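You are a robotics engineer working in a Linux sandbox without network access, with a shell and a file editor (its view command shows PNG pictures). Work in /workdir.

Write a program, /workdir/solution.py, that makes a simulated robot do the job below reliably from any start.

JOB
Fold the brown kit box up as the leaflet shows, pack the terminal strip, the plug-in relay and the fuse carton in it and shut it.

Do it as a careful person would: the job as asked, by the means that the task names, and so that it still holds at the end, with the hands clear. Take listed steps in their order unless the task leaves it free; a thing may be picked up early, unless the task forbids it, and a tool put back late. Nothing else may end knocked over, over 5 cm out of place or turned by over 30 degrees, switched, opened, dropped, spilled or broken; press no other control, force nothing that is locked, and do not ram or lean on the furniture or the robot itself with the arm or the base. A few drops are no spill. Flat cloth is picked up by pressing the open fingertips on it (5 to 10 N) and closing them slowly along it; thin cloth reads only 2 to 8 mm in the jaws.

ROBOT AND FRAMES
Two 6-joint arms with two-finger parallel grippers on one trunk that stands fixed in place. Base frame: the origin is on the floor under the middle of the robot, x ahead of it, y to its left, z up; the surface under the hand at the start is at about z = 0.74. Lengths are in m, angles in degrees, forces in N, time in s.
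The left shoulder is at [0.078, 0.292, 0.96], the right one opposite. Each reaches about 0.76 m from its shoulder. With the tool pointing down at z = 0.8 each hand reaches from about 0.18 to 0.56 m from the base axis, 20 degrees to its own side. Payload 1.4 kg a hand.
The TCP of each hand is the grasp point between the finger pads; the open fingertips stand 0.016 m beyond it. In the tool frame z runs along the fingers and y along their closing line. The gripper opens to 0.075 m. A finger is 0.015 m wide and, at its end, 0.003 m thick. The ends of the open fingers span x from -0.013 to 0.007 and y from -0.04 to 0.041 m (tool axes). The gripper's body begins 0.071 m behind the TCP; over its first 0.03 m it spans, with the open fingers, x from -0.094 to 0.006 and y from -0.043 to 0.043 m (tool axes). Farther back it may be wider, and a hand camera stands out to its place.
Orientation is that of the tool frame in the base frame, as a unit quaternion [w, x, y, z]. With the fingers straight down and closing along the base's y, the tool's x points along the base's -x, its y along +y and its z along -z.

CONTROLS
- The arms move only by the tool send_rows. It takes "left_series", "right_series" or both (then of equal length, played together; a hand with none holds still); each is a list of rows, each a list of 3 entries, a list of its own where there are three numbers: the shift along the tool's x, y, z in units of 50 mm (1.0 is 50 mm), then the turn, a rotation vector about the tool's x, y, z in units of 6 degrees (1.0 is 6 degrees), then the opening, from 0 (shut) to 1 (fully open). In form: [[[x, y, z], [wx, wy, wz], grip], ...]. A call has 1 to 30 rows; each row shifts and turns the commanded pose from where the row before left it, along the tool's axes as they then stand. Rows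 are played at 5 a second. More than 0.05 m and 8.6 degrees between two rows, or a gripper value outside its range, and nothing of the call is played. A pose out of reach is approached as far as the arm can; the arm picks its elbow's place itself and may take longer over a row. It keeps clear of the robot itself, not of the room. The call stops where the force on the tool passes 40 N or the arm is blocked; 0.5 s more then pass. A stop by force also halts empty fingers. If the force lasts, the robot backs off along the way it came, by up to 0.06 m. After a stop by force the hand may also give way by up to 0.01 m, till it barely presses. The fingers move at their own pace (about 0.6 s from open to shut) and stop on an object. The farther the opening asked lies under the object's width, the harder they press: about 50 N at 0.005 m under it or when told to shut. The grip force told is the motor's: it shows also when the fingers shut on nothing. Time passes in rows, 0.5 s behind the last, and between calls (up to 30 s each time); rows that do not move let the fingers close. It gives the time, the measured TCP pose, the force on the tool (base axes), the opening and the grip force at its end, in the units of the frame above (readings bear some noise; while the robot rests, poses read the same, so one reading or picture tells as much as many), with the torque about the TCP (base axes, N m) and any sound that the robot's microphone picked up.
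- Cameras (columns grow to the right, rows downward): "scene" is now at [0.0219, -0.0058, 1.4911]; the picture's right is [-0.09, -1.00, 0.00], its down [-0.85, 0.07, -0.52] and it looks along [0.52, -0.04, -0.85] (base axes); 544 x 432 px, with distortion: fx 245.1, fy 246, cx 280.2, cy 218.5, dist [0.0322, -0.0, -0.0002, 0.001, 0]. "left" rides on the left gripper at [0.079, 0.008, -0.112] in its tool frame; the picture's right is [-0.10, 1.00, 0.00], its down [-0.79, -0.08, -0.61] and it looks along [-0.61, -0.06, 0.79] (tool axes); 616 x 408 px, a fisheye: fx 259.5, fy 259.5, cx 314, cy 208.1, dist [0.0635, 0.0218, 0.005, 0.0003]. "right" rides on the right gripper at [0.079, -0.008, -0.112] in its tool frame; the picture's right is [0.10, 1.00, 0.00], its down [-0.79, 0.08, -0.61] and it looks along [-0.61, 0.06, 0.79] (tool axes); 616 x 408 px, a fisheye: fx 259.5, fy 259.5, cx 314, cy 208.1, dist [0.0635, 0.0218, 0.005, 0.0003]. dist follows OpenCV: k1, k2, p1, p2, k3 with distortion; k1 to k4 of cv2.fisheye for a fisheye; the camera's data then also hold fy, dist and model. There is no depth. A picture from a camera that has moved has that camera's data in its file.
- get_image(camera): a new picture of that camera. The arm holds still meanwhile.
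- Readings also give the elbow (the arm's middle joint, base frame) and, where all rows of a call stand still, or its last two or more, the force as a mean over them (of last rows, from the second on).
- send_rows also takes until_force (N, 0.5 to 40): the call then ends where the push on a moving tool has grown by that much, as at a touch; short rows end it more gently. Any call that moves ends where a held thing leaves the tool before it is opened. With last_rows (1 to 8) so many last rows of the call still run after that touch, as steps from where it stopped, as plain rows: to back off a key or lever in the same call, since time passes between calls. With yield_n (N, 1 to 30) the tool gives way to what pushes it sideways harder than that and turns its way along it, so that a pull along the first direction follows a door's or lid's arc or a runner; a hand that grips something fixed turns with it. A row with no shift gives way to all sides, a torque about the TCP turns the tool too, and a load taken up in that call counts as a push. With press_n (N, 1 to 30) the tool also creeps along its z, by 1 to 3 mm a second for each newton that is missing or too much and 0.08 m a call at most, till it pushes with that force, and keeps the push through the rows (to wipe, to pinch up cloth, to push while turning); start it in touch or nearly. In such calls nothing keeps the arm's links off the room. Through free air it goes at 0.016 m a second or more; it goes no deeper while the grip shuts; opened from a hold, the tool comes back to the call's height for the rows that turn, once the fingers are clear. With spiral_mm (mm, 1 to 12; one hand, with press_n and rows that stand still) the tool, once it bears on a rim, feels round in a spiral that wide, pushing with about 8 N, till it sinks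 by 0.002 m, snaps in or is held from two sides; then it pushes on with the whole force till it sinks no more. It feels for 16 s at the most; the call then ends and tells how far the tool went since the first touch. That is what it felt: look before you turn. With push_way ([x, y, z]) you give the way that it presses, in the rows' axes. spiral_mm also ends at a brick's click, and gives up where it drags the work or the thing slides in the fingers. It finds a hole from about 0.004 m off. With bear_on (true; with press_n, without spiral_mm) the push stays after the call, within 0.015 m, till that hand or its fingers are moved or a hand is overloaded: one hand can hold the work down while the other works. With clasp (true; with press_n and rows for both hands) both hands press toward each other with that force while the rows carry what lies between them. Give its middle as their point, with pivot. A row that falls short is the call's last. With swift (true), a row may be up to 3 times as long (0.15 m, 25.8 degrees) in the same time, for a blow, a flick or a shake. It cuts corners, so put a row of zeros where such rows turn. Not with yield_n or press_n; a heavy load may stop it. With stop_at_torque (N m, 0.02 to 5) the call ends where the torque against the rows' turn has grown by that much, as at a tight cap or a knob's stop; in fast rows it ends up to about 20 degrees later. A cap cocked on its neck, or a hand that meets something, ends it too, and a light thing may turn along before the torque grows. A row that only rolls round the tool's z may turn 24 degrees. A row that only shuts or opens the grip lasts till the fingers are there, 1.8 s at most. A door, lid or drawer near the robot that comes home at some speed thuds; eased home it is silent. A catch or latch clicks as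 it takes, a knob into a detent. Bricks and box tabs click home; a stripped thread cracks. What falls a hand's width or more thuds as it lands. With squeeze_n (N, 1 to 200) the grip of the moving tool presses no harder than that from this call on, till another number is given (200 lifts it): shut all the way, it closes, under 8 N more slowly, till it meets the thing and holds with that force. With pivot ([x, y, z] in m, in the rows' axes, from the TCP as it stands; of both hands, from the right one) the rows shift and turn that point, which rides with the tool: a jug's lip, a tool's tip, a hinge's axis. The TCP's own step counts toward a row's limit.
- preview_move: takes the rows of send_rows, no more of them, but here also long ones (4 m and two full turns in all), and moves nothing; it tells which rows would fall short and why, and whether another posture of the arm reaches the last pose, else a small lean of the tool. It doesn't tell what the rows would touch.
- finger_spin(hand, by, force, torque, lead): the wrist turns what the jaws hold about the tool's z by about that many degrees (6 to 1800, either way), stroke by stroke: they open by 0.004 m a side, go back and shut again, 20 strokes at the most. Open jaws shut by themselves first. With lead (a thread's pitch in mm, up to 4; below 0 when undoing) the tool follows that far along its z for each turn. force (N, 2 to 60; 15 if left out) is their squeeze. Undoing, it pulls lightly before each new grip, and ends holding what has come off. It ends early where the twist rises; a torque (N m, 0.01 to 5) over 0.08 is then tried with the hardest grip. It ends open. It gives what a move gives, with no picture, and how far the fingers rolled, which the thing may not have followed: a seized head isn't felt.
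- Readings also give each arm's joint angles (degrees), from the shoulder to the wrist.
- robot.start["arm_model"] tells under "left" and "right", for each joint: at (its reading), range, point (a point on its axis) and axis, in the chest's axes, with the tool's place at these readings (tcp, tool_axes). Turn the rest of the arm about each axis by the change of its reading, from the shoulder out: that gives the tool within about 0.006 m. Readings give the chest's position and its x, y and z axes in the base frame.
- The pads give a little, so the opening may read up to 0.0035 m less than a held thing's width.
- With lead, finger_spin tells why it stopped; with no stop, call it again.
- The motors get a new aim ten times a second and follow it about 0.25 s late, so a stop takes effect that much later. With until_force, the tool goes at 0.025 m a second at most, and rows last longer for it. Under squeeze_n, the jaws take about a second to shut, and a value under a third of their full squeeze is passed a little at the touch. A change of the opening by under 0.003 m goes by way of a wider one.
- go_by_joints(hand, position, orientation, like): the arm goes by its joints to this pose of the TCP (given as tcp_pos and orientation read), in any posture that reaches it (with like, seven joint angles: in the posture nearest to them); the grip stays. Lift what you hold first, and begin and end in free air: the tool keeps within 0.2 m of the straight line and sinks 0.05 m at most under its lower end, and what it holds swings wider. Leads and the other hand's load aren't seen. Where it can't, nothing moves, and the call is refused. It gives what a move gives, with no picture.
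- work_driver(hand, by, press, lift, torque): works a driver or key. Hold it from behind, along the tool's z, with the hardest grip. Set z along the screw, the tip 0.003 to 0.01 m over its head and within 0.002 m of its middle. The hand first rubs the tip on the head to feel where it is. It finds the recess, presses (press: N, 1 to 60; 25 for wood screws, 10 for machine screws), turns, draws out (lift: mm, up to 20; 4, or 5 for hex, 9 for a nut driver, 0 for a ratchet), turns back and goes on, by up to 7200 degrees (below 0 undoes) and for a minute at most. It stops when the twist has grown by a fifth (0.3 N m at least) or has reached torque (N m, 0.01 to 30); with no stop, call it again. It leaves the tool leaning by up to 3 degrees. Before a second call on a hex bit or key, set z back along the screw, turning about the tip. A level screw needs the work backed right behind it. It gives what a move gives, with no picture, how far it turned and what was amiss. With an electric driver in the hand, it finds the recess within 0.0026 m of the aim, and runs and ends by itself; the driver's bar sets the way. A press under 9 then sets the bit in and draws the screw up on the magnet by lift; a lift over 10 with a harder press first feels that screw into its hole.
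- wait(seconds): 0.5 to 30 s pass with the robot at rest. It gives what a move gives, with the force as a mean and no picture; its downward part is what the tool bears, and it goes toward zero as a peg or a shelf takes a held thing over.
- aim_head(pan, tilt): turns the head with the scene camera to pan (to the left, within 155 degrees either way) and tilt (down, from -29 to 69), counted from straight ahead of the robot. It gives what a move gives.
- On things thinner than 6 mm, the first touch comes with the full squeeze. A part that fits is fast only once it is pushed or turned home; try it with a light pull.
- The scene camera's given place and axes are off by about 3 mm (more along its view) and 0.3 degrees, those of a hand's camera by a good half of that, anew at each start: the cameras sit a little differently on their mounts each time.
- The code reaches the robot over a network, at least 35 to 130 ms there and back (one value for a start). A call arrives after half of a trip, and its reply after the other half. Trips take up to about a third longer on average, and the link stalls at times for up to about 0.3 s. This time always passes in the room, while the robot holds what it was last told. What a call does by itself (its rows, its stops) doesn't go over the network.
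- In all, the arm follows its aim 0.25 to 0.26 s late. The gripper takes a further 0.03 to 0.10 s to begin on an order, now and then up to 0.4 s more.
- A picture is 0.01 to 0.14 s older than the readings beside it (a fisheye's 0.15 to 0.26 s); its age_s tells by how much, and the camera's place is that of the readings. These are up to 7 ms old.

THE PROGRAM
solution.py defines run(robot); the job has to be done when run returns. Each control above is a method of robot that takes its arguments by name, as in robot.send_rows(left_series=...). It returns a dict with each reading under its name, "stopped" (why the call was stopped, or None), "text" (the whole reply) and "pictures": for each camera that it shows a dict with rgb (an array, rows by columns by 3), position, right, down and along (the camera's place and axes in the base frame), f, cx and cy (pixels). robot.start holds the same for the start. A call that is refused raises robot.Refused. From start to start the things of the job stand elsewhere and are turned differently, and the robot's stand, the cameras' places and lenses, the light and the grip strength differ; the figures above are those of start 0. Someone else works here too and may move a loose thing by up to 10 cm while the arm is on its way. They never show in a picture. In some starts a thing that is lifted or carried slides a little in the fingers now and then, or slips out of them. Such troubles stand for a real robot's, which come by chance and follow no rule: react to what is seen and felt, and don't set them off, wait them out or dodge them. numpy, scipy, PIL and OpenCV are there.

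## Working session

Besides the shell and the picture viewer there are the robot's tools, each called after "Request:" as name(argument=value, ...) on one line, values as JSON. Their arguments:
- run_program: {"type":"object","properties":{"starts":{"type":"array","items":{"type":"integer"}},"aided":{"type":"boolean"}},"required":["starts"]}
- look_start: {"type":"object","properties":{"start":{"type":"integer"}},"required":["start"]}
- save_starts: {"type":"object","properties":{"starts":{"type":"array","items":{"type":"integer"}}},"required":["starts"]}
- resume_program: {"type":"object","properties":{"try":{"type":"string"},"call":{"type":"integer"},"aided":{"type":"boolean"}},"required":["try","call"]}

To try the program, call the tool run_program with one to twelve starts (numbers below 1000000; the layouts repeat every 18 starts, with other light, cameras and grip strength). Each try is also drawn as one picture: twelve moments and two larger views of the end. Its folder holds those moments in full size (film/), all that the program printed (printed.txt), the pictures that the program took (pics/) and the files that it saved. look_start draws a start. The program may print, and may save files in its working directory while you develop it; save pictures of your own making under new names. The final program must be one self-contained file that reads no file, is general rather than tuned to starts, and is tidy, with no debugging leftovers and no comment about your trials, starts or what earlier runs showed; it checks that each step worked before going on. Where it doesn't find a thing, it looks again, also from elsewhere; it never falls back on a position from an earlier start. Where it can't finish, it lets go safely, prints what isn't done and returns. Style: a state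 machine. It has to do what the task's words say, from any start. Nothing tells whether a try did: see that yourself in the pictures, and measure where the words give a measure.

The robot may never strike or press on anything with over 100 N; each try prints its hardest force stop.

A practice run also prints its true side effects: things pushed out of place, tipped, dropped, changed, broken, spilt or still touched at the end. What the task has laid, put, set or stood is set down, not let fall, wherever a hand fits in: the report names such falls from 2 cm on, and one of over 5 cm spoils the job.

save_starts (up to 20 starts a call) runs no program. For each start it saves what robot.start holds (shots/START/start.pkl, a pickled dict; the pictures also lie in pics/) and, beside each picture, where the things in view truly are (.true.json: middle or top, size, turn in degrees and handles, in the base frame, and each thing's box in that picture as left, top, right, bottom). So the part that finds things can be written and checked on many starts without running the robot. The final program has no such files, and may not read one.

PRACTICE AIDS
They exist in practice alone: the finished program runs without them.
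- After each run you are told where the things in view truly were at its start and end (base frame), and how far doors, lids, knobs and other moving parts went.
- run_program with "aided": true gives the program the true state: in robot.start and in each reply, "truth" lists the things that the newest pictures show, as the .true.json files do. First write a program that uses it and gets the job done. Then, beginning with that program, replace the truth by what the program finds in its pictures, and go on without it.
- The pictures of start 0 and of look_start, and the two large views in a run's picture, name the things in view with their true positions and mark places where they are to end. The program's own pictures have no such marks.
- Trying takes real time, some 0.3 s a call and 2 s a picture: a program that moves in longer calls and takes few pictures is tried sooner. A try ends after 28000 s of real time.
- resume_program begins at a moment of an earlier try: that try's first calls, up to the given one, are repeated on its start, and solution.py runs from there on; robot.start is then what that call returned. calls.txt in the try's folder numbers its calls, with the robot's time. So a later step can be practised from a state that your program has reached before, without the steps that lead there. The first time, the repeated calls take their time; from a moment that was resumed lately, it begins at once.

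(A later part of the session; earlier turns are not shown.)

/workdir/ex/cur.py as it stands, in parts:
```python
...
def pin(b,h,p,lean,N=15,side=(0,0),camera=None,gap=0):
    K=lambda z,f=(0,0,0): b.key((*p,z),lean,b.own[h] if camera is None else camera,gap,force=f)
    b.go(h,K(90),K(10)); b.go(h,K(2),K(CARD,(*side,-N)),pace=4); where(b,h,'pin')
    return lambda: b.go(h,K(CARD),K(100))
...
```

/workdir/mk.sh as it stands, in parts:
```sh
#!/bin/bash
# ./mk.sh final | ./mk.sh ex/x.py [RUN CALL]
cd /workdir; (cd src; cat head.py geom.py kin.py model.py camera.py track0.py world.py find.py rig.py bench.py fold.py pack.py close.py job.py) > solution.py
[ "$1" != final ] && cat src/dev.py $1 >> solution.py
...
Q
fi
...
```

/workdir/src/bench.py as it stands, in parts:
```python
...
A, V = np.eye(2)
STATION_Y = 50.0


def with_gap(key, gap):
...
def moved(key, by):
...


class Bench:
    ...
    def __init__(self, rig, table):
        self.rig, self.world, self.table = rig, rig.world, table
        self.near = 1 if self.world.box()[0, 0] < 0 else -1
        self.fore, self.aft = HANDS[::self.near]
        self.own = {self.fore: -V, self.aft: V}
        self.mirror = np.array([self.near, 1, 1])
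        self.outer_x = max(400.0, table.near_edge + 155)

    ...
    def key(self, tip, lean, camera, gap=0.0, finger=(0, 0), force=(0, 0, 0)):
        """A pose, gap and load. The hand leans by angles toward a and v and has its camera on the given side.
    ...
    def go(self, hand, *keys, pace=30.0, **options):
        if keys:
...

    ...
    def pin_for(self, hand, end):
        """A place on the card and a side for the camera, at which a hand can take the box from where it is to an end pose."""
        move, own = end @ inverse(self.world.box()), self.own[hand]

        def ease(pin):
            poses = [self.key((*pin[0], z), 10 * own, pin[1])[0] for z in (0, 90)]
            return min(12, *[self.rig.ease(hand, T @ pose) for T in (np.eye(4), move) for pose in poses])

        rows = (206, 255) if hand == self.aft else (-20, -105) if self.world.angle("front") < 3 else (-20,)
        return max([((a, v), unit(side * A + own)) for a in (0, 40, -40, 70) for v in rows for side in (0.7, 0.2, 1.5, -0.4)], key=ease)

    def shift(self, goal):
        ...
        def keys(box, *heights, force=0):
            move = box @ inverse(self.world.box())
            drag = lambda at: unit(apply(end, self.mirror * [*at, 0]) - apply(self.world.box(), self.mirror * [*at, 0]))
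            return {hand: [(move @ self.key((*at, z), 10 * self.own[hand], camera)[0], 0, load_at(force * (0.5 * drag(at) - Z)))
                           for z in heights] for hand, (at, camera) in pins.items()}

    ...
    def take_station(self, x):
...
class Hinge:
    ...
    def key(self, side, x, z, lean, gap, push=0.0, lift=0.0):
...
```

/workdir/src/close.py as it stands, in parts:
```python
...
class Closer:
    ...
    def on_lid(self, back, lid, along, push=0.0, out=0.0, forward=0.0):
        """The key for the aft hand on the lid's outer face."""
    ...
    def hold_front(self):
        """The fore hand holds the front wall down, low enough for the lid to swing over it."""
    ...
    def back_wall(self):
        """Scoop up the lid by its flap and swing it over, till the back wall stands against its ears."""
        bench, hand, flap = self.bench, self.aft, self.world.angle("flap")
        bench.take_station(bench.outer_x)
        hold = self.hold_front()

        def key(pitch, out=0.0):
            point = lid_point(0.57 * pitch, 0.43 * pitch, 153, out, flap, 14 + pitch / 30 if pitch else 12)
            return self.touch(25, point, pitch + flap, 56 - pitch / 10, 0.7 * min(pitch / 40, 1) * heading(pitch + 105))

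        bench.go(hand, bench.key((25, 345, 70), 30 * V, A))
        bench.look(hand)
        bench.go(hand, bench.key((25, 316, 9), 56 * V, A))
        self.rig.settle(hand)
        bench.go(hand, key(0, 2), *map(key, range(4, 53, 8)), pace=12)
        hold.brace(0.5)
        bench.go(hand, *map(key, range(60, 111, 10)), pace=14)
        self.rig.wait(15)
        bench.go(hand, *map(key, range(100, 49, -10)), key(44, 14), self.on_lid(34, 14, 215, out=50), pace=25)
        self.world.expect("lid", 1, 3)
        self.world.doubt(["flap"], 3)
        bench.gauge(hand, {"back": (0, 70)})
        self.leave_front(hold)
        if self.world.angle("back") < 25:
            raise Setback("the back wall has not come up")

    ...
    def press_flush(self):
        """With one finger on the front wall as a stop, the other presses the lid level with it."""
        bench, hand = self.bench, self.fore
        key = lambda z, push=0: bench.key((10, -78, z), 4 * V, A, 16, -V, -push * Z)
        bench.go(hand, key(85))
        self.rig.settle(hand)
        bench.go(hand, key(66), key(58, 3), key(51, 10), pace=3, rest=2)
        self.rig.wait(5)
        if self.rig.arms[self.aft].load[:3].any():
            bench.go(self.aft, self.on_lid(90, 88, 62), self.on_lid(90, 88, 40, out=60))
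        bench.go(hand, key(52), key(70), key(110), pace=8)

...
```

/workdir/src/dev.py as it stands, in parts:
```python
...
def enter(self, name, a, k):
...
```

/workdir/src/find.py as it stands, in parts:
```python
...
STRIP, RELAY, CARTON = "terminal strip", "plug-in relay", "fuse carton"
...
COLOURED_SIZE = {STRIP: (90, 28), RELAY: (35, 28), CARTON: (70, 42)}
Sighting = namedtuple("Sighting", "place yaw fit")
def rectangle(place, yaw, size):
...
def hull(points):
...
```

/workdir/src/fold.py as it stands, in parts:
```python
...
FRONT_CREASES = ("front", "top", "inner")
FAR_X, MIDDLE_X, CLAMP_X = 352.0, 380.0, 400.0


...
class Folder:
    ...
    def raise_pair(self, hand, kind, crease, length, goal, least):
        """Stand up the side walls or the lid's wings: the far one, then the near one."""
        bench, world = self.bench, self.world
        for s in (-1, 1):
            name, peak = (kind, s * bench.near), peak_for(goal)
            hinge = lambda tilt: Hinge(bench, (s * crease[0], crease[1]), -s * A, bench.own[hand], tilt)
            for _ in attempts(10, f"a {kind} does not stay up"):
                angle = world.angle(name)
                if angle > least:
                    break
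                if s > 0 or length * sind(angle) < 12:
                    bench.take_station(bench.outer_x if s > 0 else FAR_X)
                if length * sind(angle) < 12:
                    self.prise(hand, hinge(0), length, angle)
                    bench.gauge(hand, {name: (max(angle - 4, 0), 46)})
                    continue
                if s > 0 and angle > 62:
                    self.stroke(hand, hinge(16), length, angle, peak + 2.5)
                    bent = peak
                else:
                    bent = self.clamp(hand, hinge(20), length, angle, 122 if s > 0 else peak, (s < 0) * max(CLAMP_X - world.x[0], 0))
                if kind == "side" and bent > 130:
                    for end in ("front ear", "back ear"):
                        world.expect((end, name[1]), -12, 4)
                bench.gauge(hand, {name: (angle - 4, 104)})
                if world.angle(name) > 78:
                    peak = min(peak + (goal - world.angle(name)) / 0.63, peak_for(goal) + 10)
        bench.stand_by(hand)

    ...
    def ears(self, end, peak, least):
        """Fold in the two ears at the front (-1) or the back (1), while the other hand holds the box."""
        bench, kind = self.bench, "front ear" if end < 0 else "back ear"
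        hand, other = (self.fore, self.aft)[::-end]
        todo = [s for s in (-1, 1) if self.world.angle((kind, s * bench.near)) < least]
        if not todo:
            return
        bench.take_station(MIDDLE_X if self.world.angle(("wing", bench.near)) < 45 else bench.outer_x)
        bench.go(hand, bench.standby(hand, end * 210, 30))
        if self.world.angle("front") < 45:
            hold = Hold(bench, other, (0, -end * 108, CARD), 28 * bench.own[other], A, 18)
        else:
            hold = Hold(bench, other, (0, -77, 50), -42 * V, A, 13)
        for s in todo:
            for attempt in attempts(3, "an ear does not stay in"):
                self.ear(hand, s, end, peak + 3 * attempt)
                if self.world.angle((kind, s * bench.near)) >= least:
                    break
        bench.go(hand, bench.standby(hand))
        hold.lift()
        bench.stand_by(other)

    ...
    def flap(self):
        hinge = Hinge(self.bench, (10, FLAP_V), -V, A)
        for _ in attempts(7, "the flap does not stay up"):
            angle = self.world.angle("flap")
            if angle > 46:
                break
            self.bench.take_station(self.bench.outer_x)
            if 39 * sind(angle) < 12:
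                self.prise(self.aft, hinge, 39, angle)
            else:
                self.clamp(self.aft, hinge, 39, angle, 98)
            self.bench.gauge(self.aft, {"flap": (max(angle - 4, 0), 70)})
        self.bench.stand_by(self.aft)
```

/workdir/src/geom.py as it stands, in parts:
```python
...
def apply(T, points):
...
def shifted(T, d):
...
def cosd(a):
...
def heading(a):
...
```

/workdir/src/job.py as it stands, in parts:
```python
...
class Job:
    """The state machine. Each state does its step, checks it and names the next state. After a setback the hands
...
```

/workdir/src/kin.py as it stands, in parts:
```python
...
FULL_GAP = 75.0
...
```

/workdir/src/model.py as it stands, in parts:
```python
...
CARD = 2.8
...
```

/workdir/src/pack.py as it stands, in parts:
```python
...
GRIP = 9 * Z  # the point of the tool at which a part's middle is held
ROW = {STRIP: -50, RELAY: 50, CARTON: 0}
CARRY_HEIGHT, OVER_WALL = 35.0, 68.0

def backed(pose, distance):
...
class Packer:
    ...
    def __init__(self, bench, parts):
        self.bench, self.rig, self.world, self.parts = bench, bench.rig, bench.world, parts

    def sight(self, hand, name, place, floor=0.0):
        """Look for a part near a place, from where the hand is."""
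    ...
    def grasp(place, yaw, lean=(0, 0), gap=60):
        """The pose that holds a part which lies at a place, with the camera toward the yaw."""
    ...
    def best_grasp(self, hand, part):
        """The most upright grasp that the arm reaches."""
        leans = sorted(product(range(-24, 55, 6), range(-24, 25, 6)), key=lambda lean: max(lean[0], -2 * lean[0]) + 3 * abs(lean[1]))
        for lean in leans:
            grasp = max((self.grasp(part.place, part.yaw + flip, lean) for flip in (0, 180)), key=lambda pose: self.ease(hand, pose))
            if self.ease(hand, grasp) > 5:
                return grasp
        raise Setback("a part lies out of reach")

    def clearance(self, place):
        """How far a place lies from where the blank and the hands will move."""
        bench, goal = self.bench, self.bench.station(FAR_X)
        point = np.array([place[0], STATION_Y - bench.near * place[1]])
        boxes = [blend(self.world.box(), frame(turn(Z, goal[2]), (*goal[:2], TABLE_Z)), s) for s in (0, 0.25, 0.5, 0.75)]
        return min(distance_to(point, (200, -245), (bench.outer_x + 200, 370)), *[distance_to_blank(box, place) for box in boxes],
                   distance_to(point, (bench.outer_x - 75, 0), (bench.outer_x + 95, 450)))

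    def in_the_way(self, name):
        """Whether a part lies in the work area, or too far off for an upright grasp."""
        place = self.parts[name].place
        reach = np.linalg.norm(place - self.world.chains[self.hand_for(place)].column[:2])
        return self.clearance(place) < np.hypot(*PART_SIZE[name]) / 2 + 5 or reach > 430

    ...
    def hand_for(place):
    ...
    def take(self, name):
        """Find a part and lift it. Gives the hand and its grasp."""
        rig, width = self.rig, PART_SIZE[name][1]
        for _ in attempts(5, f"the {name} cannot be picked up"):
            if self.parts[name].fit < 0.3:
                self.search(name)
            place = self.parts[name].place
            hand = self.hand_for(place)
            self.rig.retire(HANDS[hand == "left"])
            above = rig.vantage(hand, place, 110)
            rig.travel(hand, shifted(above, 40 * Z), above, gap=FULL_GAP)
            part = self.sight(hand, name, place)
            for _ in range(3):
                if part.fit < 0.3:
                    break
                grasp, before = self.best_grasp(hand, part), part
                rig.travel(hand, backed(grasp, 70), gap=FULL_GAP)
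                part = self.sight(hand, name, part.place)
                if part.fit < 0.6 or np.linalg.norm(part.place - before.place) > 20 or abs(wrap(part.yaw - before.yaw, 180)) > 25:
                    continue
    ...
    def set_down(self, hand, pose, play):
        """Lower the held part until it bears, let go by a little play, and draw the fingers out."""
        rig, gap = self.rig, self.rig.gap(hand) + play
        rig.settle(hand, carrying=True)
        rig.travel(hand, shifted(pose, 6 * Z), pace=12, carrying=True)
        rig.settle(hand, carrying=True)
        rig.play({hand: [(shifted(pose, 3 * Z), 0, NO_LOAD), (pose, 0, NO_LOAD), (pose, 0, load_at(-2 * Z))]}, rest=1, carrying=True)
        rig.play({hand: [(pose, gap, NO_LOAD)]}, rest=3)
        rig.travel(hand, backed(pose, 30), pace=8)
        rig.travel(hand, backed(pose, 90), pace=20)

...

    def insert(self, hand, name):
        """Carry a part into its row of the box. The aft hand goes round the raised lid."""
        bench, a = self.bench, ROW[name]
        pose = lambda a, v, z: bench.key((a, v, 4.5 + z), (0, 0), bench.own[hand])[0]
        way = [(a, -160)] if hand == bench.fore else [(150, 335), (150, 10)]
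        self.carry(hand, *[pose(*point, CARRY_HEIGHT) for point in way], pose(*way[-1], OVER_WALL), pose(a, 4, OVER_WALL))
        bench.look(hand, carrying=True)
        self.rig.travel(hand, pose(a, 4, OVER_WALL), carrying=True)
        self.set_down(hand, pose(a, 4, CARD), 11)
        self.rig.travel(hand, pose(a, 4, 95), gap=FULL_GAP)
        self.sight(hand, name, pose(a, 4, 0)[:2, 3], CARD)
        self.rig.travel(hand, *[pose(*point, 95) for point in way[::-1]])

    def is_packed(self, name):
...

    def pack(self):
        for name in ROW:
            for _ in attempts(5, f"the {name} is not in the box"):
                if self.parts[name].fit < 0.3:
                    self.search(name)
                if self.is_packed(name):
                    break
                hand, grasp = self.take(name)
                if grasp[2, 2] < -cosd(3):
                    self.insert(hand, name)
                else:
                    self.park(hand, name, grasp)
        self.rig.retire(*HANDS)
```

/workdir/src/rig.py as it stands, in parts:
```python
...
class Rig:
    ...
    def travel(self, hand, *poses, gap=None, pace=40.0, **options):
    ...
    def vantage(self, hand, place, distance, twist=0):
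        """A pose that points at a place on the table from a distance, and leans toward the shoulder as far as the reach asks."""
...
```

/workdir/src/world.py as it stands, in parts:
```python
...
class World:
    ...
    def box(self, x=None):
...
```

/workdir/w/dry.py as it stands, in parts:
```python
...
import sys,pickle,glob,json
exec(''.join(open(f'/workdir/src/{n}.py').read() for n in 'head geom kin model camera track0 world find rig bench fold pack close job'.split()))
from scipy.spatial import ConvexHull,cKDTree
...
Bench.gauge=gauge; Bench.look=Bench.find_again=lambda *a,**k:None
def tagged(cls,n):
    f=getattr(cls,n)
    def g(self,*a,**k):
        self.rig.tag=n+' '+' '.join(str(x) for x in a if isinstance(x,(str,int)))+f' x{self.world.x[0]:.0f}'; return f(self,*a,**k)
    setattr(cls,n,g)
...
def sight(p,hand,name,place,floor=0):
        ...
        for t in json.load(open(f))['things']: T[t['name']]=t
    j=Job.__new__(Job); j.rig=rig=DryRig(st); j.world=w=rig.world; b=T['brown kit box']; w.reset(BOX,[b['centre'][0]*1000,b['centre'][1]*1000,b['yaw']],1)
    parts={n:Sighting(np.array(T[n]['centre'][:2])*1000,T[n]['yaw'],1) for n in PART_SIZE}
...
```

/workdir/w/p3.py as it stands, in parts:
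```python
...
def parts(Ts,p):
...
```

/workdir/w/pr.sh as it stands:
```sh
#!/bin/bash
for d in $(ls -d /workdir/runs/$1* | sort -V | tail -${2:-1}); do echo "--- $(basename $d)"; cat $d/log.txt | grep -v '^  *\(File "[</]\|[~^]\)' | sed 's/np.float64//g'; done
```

```bash
cd /workdir; python3 - <<'P'
def sub(f,*pairs):
    s=open('/workdir/src/'+f).read()
    for a,b in pairs:
        assert a in s,(f,a)
        s=s.replace(a,b)
    open('/workdir/src/'+f,'w').write(s)
open('/workdir/w/sub.py','w').write('''def sub(f,*pairs):
    s=open('/workdir/src/'+f).read()
    for a,b in pairs:
        assert a in s,(f,a)
        s=s.replace(a,b)
    open('/workdir/src/'+f,'w').write(s)
def between(f,a,b,new):
    s=open('/workdir/src/'+f).read(); i=s.index(a); j=s.index(b,i) if b else len(s)
    open('/workdir/src/'+f,'w').write(s[:i]+new+s[j:])
''')
sub('bench.py',("10 * own, pin[1]","12 * own, pin[1]"),("10 * self.own[hand], camera","12 * self.own[hand], camera"),("(206, 255)","(222, 260)"),
    ("self.outer_x = max(400.0, table.near_edge + 155)","self.outer_x = np.clip(table.near_edge + 130, CLAMP_X, 436)"),
    ("STATION_Y = 50.0\n","STATION_Y = 50.0\nFAR_X, MIDDLE_X, CLAMP_X = 352.0, 380.0, 408.0  # how far off the box stands for the work on its different parts\n"))
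sub('fold.py',("FAR_X, MIDDLE_X, CLAMP_X = 352.0, 380.0, 400.0\n",""))
sub('close.py',("4 * V, A, 16, -V","-8 * V, A, 16, -V"),
    ("bench.go(self.aft, self.on_lid(90, 88, 62), self.on_lid(90, 88, 40, out=60))","off = self.on_lid(90, 88, 62)\n            bench.go(self.aft, off, moved(off, -70 * off[0][:3, 2]))"),
    ("        bench.take_station(bench.outer_x)\n        hold = self.hold_front()\n","        bench.take_station(CLAMP_X)\n        hold = self.hold_front()\n"))
sub('fold.py',("self.bench.take_station(self.bench.outer_x)\n            if 39","self.bench.take_station(CLAMP_X)\n            if 39"),
    ("< 45 else bench.outer_x)","< 45 else CLAMP_X)"))
sub('pack.py',("ROW = {STRIP: -50, RELAY: 50, CARTON: 0}\n","PACK_LEAN = 15\n"),
 ("leans = sorted(product(range(-24, 55, 6), range(-24, 25, 6)), key=lambda lean: max(lean[0], -2 * lean[0]) + 3 * abs(lean[1]))",
  "leans = sorted(product(range(-21, 55, 6), range(-24, 25, 6)), key=lambda lean: abs(lean[0] - PACK_LEAN) + 3 * abs(lean[1]))"),
 ('"""The most upright grasp that the arm reaches."""','"""Of the grasps that the arm reaches, the one that leans most like the hand in the box."""'),
 ("""            above = rig.vantage(hand, place, 110)
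            rig.travel(hand, shifted(above, 40 * Z), above, gap=FULL_GAP)
""","""            rig.travel(hand, rig.vantage(hand, place, 115), gap=FULL_GAP)
"""),
 ("max(0,0)","") if 0 else ("bench.outer_x - 75, 0), (bench.outer_x + 95, 450)","CLAMP_X - 80, 0), (CLAMP_X + 80, 450)"),
 ("or too far off for an upright grasp","or so far off that it has to be fetched first"),
 ("if grasp[2, 2] < -cosd(3):\n                    self.insert(hand, name)","if abs(grasp[2, 2] + cosd(PACK_LEAN)) < 0.002 and grasp[2, 0] < 0:\n                    self.insert(hand, name, rows[name])"),
 ("""    def pack(self):
        for name in ROW:
""","""    def rows(self):
        \"\"\"Where across the box each part goes. Those on the aft hand's side, which has the longer way, go nearest.\"\"\"
        rows, a = {}, -64
        for name in sorted(self.parts, key=lambda name: self.parts[name].fit and self.hand_for(self.parts[name].place) == self.bench.aft):
            rows[name] = a + PART_SIZE[name][1] / 2
            a += PART_SIZE[name][1] + 15
        return rows

    def pack(self):
        self.row = rows = self.row or self.rows()
        for name in PART_SIZE:
"""),
 ("bench.world, parts\n","bench.world, parts\n        self.row = {}\n"),
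 ("""    def insert(self, hand, name):""","""    def insert(self, hand, name, a):"""),
 ("""        bench, a = self.bench, ROW[name]
        pose = lambda a, v, z: bench.key((a, v, 4.5 + z), (0, 0), bench.own[hand])[0]
""","""        bench, world = self.bench, self.world
        place = lambda a, v: apply(world.box(), bench.mirror * (a, v, 0))[:2]
        pose = lambda a, v, z: shifted(self.grasp(place(a, v), world.x[2] + 90 * bench.own[hand][1], (PACK_LEAN, 0)), z * Z)
"""),
 ("""        self.rig.travel(hand, pose(a, 4, 95), gap=FULL_GAP)
        self.sight(hand, name, pose(a, 4, 0)[:2, 3], CARD)
        self.rig.travel(hand, *[pose(*point, 95) for point in way[::-1]])
""","""        self.sight(hand, name, place(a, 4), CARD)
        self.rig.travel(hand, *[pose(*point, 85) for point in way[::-1]], gap=FULL_GAP)
"""),
 ("rig.travel(hand, backed(pose, 90), pace=20)","rig.travel(hand, backed(pose, 60), backed(pose, 80), gap=gap + 10, pace=20)"),
)
P
sed -i "s/tagged(cls,n):/tagged(cls,n):/; s/w.reset(BOX,\[b/w.reset(BOX,[b/" w/dry.py; (python3 w/dry.py "[0,17]" > w/d1.txt 2>&1 &  python3 w/dry.py "[4,8]" > w/d2.txt 2>&1; wait); cat w/d1.txt w/d2.txt
```

```text
0 [ 431.   54. -157.] outer 430.0 [array([384., 279.]), array([653., 136.]), array([ 504., -406.])]
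   parked fuse carton [ 400 -460]
   parked terminal strip [400 360]
   parked plug-in relay [400 480]
   clamp right 40 x352 room r -1 (array([-122.,  220.,   13.]), array([ 24.,  56., 147., -89.,  92., -80.]))
   tuck  x408 hands 62 [25. 23. 71.]
   time 1051.4
17 [ 474. -143.  -25.] outer 435.0 [array([617., 302.]), array([534., 384.]), array([ 627., -397.])]
   parked fuse carton [ 380 -360]
   parked plug-in relay [400 440]
   parked terminal strip [380 540]
   shift  x474 hands 55 [-141.   15.    4.]
   clamp left 40 x352 room l -1 (array([122., 220.,  13.]), array([ 24.,  56., 147., -89.,  92., -80.]))
   tuck  x408 hands 62 [-25.  23.  71.]
   time 1064.4
4 [350.  92. -26.] outer 408.0 [array([462., 495.]), array([303., 435.]), array([ 379., -280.])]
   parked terminal strip [400 500]
   parked fuse carton [ 400 -360]
   clamp left 40 x352 room l -1 (array([122., 220.,  13.]), array([ 24.,  56., 147., -89.,  92., -80.]))
   tuck  x408 hands 62 [-25.  23.  71.]
   time 1005.6
8 [ 494.  100. -172.] outer 436.0 [array([651., 350.]), array([460., 376.]), array([ 354., -308.])]
   parked terminal strip [380 460]
   parked fuse carton [ 400 -460]
   clamp right 40 x352 room r -1 (array([-122.,  220.,   13.]), array([ 24.,  56., 147., -89.,  92., -80.]))
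   tuck  x408 hands 62 [25. 23. 71.]
   time 1042.8
```

```bash
cd /workdir; cat > ex/a1.py <<'P'
def sides_only(self):
    enter(self,"sides",(),{}); self.bench.take_station(FAR_X); return "done"
Job.sides=sides_only
P
./mk.sh ex/a1.py
```

```text
(no output)
```

Request:
run_program(starts=[0,17], aided=true)

```text
start 0: the program ran to its end; ended at 208 s after 158 calls; force stops 0; side effects: none; picture: runs/063_start0/film.png
truly, at the start (base frame, m): brown kit box middle [0.431, 0.054, 0.741], turned -157.0 degrees; terminal strip middle [0.384, 0.279, 0.75], turned -168.0 degrees; brown kit box inside top [0.432, 0.052, 0.743], turned -157.0 degrees; plug-in relay middle [0.653, 0.136, 0.75], turned -153.0 degrees; fuse carton middle [0.504, -0.406, 0.75], turned -38.0 degrees; brown kit box right back ear middle [0.365, -0.088, 0.741], turned to 0.0 degrees (shut 90.0, open 0.0); brown kit box right side middle [0.325, 0.009, 0.741], turned to 0.0 degrees (shut 90.0, open 0.0); brown kit box right lid wing middle [0.415, -0.18, 0.741], turned to 0.0 degrees (shut 90.0, open 0.0); brown kit box back wall middle [0.472, -0.044, 0.741], turned to -0.0 degrees (shut 90.0, open 0.0); brown kit box right front ear middle [0.283, 0.109, 0.741], turned to -0.0 degrees (shut 90.0, open 0.0); brown kit box inner wall middle [0.37, 0.202, 0.741], turned to 0.0 degrees (shut 90.0, open 0.0); brown kit box wall top middle [0.38, 0.177, 0.741], turned to -0.0 degrees (shut 90.0, open 0.0); brown kit box front wall middle [0.391, 0.152, 0.741], turned to -0.0 degrees (shut 90.0, open 0.0); brown kit box lid middle [0.511, -0.136, 0.741], turned to 0.0 degrees (shut 90.0, open 0.0); brown kit box lid flap middle [0.548, -0.225, 0.741], turned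 to 0.0 degrees (shut 90.0, open 0.0); brown kit box left front ear middle [0.496, 0.198, 0.741], turned to -0.0 degrees (shut 90.0, open 0.0)
truly, at the end (base frame, m): brown kit box middle [0.357, 0.047, 0.742], turned -175.0 degrees; terminal strip middle [0.408, 0.358, 0.75], turned -170.0 degrees; brown kit box inside top [0.357, 0.045, 0.743], turned -175.0 degrees; plug-in relay middle [0.405, 0.473, 0.75], turned -153.0 degrees; fuse carton middle [0.403, -0.455, 0.75], turned -24.0 degrees; brown kit box lid flap middle [0.381, -0.254, 0.742], turned to 0.2 degrees (shut 90.0, open 0.0); brown kit box inner wall middle [0.344, 0.206, 0.742], turned to -0.0 degrees (shut 90.0, open 0.0); brown kit box right lid wing middle [0.268, -0.17, 0.742], turned to 0.1 degrees (shut 90.0, open 0.0); brown kit box wall top middle [0.346, 0.18, 0.742], turned to -0.0 degrees (shut 90.0, open 0.0); brown kit box right front ear middle [0.233, 0.145, 0.742], turned to -0.0 degrees (shut 90.0, open 0.0); brown kit box lid middle [0.373, -0.159, 0.741], turned to 0.0 degrees (shut 90.0, open 0.0); brown kit box front wall middle [0.348, 0.152, 0.742], turned to 0.0 degrees (shut 90.0, open 0.0); brown kit box left front ear middle [0.463, 0.163, 0.742], turned to 0.0 degrees (shut 90.0, open 0.0); brown kit box left lid wing middle [0.478, -0.153, 0.742], turned to 0.2 degrees (shut 90.0, open 0.0); brown kit box right back ear middle [0.25, -0.067, 0.742], turned to 0.0 degrees (shut 90.0, open 0.0); brown kit box back wall middle [0.365, -0.059, 0.742], turned to -0.0 degrees (shut 90.0, open 0.0)
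truly, parts that move: brown kit box right back ear turns from 90 (shut) to 0 (open) degrees: 0 at the start, 0 to 0 on the way, 0 at the end; brown kit box right side turns from 90 (shut) to 0 (open) degrees: 0 at the start, 0 to 0.4 on the way, 0.4 at the end; brown kit box right lid wing turns from 90 (shut) to 0 (open) degrees: 0 at the start, 0 to 0.1 on the way, 0.1 at the end; brown kit box back wall turns from 90 (shut) to 0 (open) degrees: -0 at the start, -0 to -0 on the way, -0 at the end; brown kit box right front ear turns from 90 (shut) to 0 (open) degrees: -0 at the start, -0 to -0 on the way, -0 at the end; brown kit box inner wall turns from 90 (shut) to 0 (open) degrees: 0 at the start, 0 to 0 on the way, -0 at the end; brown kit box wall top turns from 90 (shut) to 0 (open) degrees: -0 at the start, -0 to -0 on the way, -0 at the end; brown kit box front wall turns from 90 (shut) to 0 (open) degrees: -0 at the start, -0 to -0 on the way, 0 at the end
#158 The box is folded, packed and shut.

start 17: the program ran to its end; ended at 218 s after 154 calls; force stops 0; side effects: none; picture: runs/063_start17/film.png
truly, at the start (base frame, m): brown kit box middle [0.474, -0.143, 0.741], turned -25.0 degrees; terminal strip middle [0.617, 0.302, 0.75], turned -91.0 degrees; brown kit box inside top [0.475, -0.141, 0.743], turned -25.0 degrees; plug-in relay middle [0.534, 0.384, 0.75], turned -99.0 degrees; fuse carton middle [0.627, -0.397, 0.75], turned 137.0 degrees; brown kit box left front ear middle [0.324, -0.191, 0.741], turned to -0.0 degrees (shut 90.0, open 0.0); brown kit box left side middle [0.37, -0.093, 0.741], turned to 0.0 degrees (shut 90.0, open 0.0); brown kit box front wall middle [0.429, -0.238, 0.741], turned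 to -0.0 degrees (shut 90.0, open 0.0); brown kit box wall top middle [0.418, -0.263, 0.741], turned to -0.0 degrees (shut 90.0, open 0.0); brown kit box inner wall middle [0.406, -0.287, 0.741], turned to 0.0 degrees (shut 90.0, open 0.0); brown kit box left back ear middle [0.415, 0.002, 0.741], turned to 0.0 degrees (shut 90.0, open 0.0); brown kit box back wall middle [0.519, -0.047, 0.741], turned to -0.0 degrees (shut 90.0, open 0.0); brown kit box right front ear middle [0.533, -0.289, 0.741], turned to -0.0 degrees (shut 90.0, open 0.0); brown kit box right side middle [0.579, -0.192, 0.741], turned to 0.0 degrees (shut 90.0, open 0.0); brown kit box left lid wing middle [0.468, 0.092, 0.741], turned to 0.0 degrees (shut 90.0, open 0.0); brown kit box lid middle [0.562, 0.044, 0.741], turned to 0.0 degrees (shut 90.0, open 0.0)
truly, at the end (base frame, m): brown kit box middle [0.349, -0.044, 0.741], turned 0.0 degrees; terminal strip middle [0.372, 0.554, 0.75], turned -143.0 degrees; brown kit box inside top [0.349, -0.042, 0.743], turned 0.0 degrees; plug-in relay middle [0.385, 0.45, 0.75], turned -156.0 degrees; fuse carton middle [0.405, -0.369, 0.75], turned 168.0 degrees; brown kit box lid flap middle [0.35, 0.258, 0.742], turned to 0.1 degrees (shut 90.0, open 0.0); brown kit box inner wall middle [0.348, -0.204, 0.742], turned to -0.0 degrees (shut 90.0, open 0.0); brown kit box wall top middle [0.348, -0.177, 0.742], turned to 0.0 degrees (shut 90.0, open 0.0); brown kit box left front ear middle [0.233, -0.151, 0.742], turned to 0.0 degrees (shut 90.0, open 0.0); brown kit box left lid wing middle [0.245, 0.166, 0.742], turned to 0.0 degrees (shut 90.0, open 0.0); brown kit box front wall middle [0.349, -0.15, 0.742], turned to 0.0 degrees (shut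 90.0, open 0.0); brown kit box lid middle [0.35, 0.162, 0.741], turned to 0.0 degrees (shut 90.0, open 0.0); brown kit box right front ear middle [0.464, -0.152, 0.742], turned to 0.0 degrees (shut 90.0, open 0.0); brown kit box right lid wing middle [0.455, 0.165, 0.742], turned to 0.1 degrees (shut 90.0, open 0.0); brown kit box left side middle [0.233, -0.044, 0.742], turned to 0.1 degrees (shut 90.0, open 0.0); brown kit box left back ear middle [0.234, 0.062, 0.742], turned to 0.1 degrees (shut 90.0, open 0.0)
truly, parts that move: brown kit box left front ear turns from 90 (shut) to 0 (open) degrees: -0 at the start, -0 to -0 on the way, 0 at the end; brown kit box left side turns from 90 (shut) to 0 (open) degrees: 0 at the start, 0 to 0.1 on the way, 0.1 at the end; brown kit box front wall turns from 90 (shut) to 0 (open) degrees: -0 at the start, -0 to -0 on the way, 0 at the end; brown kit box wall top turns from 90 (shut) to 0 (open) degrees: -0 at the start, -0 to -0 on the way, 0 at the end; brown kit box inner wall turns from 90 (shut) to 0 (open) degrees: 0 at the start, 0 to 0 on the way, -0 at the end; brown kit box left back ear turns from 90 (shut) to 0 (open) degrees: 0 at the start, 0 to 0.1 on the way, 0.1 at the end; brown kit box back wall turns from 90 (shut) to 0 (open) degrees: -0 at the start, -0 to 0.3 on the way, -0 at the end; brown kit box right front ear turns from 90 (shut) to 0 (open) degrees: -0 at the start, -0 to -0 on the way, 0 at the end
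#154 The box is folded, packed and shut.
```

```bash
cd /workdir; w/pr.sh 06 2 | cut -c1-200
```

```text
--- 063_start0
== #0 t0 r1 survey
  #4 p1 track scene 1.00 box 431,54,-157 err [-4.2  2.9 -0.1]
  #7 p2 track left 1.00 box 431,54,-157 err [-5.7  2.6 -0.1]
  #10 p3 track left 1.00 box 431,54,-157 err [-5.9  2.7 -0.1]
  #13 p4 track left 1.00 box 431,54,-157 err [-5.6  2.7 -0.1]
  #17 p5 track right 0.91 box 431,54,-157 err [-6.2  2.6 -0.2]
  #20 p6 track right 0.87 box 431,54,-157 err [-6.7  2.  -0.2]
  #23 p7 track right 1.00 box 431,54,-157 err [-6.9  1.7 -0.2]
== #24 t40 r52 clear
> #24 t40 r52 take fuse carton
  #27 p8 sight fuse carton fit 0.95 [ 496.4 -404.4] 144 true [ 504. -406.  750.] -38.0 tilt 0
  #31 p9 sight fuse carton fit 0.94 [ 497.8 -408.4] 141 true [ 504. -406.  750.] -38.0 tilt 0
> #36 t55 r69 park right fuse carton 
  #51 p10 sight fuse carton fit 0.94 [ 396.  -457.3] 156 true [ 403. -455.  750.] -24.0 tilt 0
> #51 t72 r94 take terminal strip
  #56 p11 sight terminal strip fit 0.94 [374.5 284.2] 12 true [384. 279. 750.] -168.0 tilt 0
  #60 p12 sight terminal strip fit 0.94 [375.1 280.8] 12 true [384. 279. 750.] -168.0 tilt 0
> #68 t91 r117 park left terminal strip 
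  #83 p13 sight terminal strip fit 0.91 [397.3 362.3] 9 true [408. 358. 750.] -170.0 tilt 0
> #83 t108 r140 take plug-in relay
  #89 p14 sight plug-in relay fit 0.88 [649.1 142.3] 27 true [653. 136. 750.] -153.0 tilt 0
  #96 p15 sight plug-in relay fit 0.49 [660.3 144.7] 24 true [653. 136. 750.] -153.0 tilt 0
  #100 p16 sight plug-in relay fit 0.61 [652.8 145.4] 21 true [653. 136. 750.] -153.0 tilt 0
> #108 t135 r169 park left plug-in relay 
  #126 p17 sight plug-in relay fit 0.59 [408.  485.8] 30 true [405. 473. 750.] -153.0 tilt 0
== #127 t160 r199 sides
> #127 t160 r199 shift [352.  50. 180.]
  #130 p18 find_again r 0.91 box 431,54,-157 err [-10.6   2.3  -0.1]
  #134 p19 look l 0.99 box 431,54,-157 err [-9.   1.4 -0.3]
  #142 p20 find_again l 0.82 box 358,45,-171 err [-6.2  4.2  0.3]
> #142 t183 r230 shift [352.  50. 180.]
  #145 p21 find_again r 0.52 box 358,45,-171 err [-8.4  2.5  0.2]
  #149 p22 look l 0.66 box 358,45,-171 err [-8.3  1.9  0.2]
  #157 p23 find_again l 0.81 box 357,47,-175 err [-6.9  4.3 -0.3]
The box is folded, packed and shut.
end #158 t208 r263 cpu 17
--- 063_start17
== #0 t0 r2 survey
  #4 p1 track scene 1.00 box 474,-143,-25 err [ 0.3 -0.9 -0.3]
  #7 p2 track right 1.00 box 474,-143,-25 err [-6.9  0.2 -0.5]
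  #10 p3 track right 1.00 box 474,-143,-25 err [-7.2  0.1 -0.5]
  #13 p4 track right 1.00 box 474,-143,-25 err [-8.2  0.3 -0.5]
  #17 p5 track left 1.00 box 474,-143,-25 err [-0.8 -8.4 -1.2]
  #20 p6 track left 1.00 box 474,-143,-25 err [ 0.  -9.  -1.3]
  #23 p7 track left 1.00 box 474,-143,-25 err [ 0.3 -9.3 -1.3]
== #24 t42 r53 clear
> #24 t42 r53 take fuse carton
  #30 p8 sight fuse carton fit 0.88 [ 620.5 -417.5] 138 true [ 627. -397.  750.] 137.0 tilt 0
  #35 p9 sight fuse carton fit 0.91 [ 618.9 -414.2] 135 true [ 627. -397.  750.] 137.0 tilt 0
> #43 t64 r76 park right fuse carton 
  #59 p10 sight fuse carton fit 0.92 [ 406.7 -384. ] 165 true [ 405. -369.  750.] 168.0 tilt 0
> #59 t83 r101 take plug-in relay
  #64 p11 sight plug-in relay fit 0.95 [540.7 373.3] 78 true [534. 384. 750.] -99.0 tilt 0
  #67 p12 sight plug-in relay fit 0.75 [544.9 376.6] 81 true [534. 384. 750.] -99.0 tilt 0
> #74 t103 r124 park left plug-in relay 
  #86 p13 sight plug-in relay fit 0.74 [396.  439.7] 24 true [385. 450. 750.] -156.0 tilt 0
> #86 t119 r144 take terminal strip
  #93 p14 sight terminal strip fit 0.93 [621.2 285. ] 87 true [617. 302. 750.] -91.0 tilt 0
  #99 p15 sight terminal strip fit 0.92 [626.4 285.4] 87 true [617. 302. 750.] -91.0 tilt 0
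> #107 t144 r170 park left terminal strip 
  #119 p16 sight terminal strip fit 0.92 [378.8 539. ] 36 true [372. 554. 750.] -143.0 tilt 0
== #120 t163 r191 sides
> #120 t163 r191 shift [352. -50.   0.]
  #124 p17 find_again l 1.00 box 474,-143,-25 err [  1.6 -10.6  -1.9]
  #128 p18 look r 1.00 box 474,-143,-25 err [ 0.6 -9.3 -1.8]
  #137 p19 find_again r 0.95 box 369,-50,-3 err [-1.1 -7.4 -1.9]
> #137 t193 r228 shift [352. -50.   0.]
  #140 p20 find_again l 1.00 box 369,-50,-3 err [-1.  -7.  -1.9]
  #145 p21 look r 1.00 box 369,-50,-3 err [-0.8 -5.9 -1.8]
  #153 p22 find_again r 0.93 box 349,-44,0 err [-0.7 -8.4 -2. ]
The box is folded, packed and shut.
end #154 t218 r263 cpu 16
```

```bash
cd /workdir; ls runs/063_start0/pics | head -8; python3 - <<'P'
import cv2,glob,numpy as np
ims=[]
for r,ks in (('063_start0',(14,15,17,21)),('063_start17',(12,13))):
    fs=[f for f in sorted(glob.glob(f'runs/{r}/pics/*.png')) if not f.split('/')[-1].startswith('000')]
    for k in ks:
        im=cv2.rotate(cv2.imread(fs[k-1]),cv2.ROTATE_180); ims.append(im[0:300,130:480])
cv2.imwrite('w/m.png',np.vstack([np.hstack(ims[:3]),np.hstack(ims[3:])]))
P
```

```text
000_left.json
000_left.png
000_right.json
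000_right.png
000_scene.json
000_scene.png
005_scene.json
005_scene.png
```

View /workdir/w/m.png

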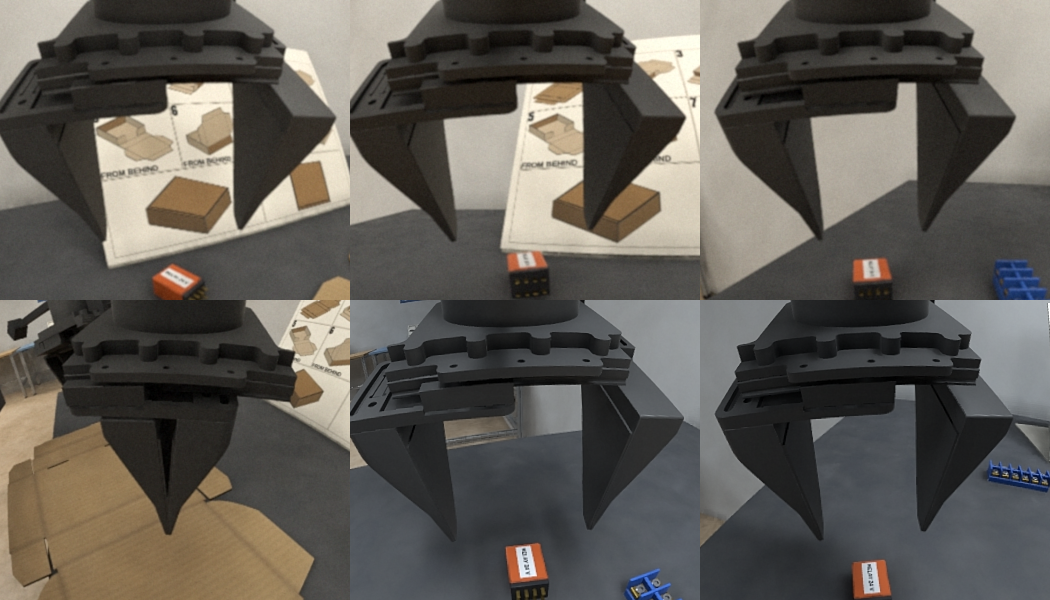

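```bash
cd /workdir; python3 - <<'P'
exec(open('w/sub.py').read())
between('find.py',"            foot *= 0.3 if","        return best\n\n\nclass","""            foot *= 0.3 if name == CARTON else 1
            # One end of the relay is black, so that its coloured faces may show across it alone.
            for yaw, lengthwise in product(range(0, 180, 3), (1, 0) if name == RELAY else (1,)):
                side = foot - (1 - lengthwise) * (foot @ heading(yaw)) * heading(yaw)
                top = rectangle(middle - side / 2, yaw, COLOURED_SIZE[name])
                model = hull(np.vstack([top, top + side]))
                common = cv2.intersectConvexConvex(outline, model)[0]
                fit = common / (moments["m00"] + cv2.contourArea(model) - common)
                if fit > best.fit:
                    best = Sighting(middle - side / 2, yaw, fit)
""")
P
cat > ex/a2.py <<'P'
FIX=True
P
./mk.sh ex/a2.py
```

```text
(no output)
```

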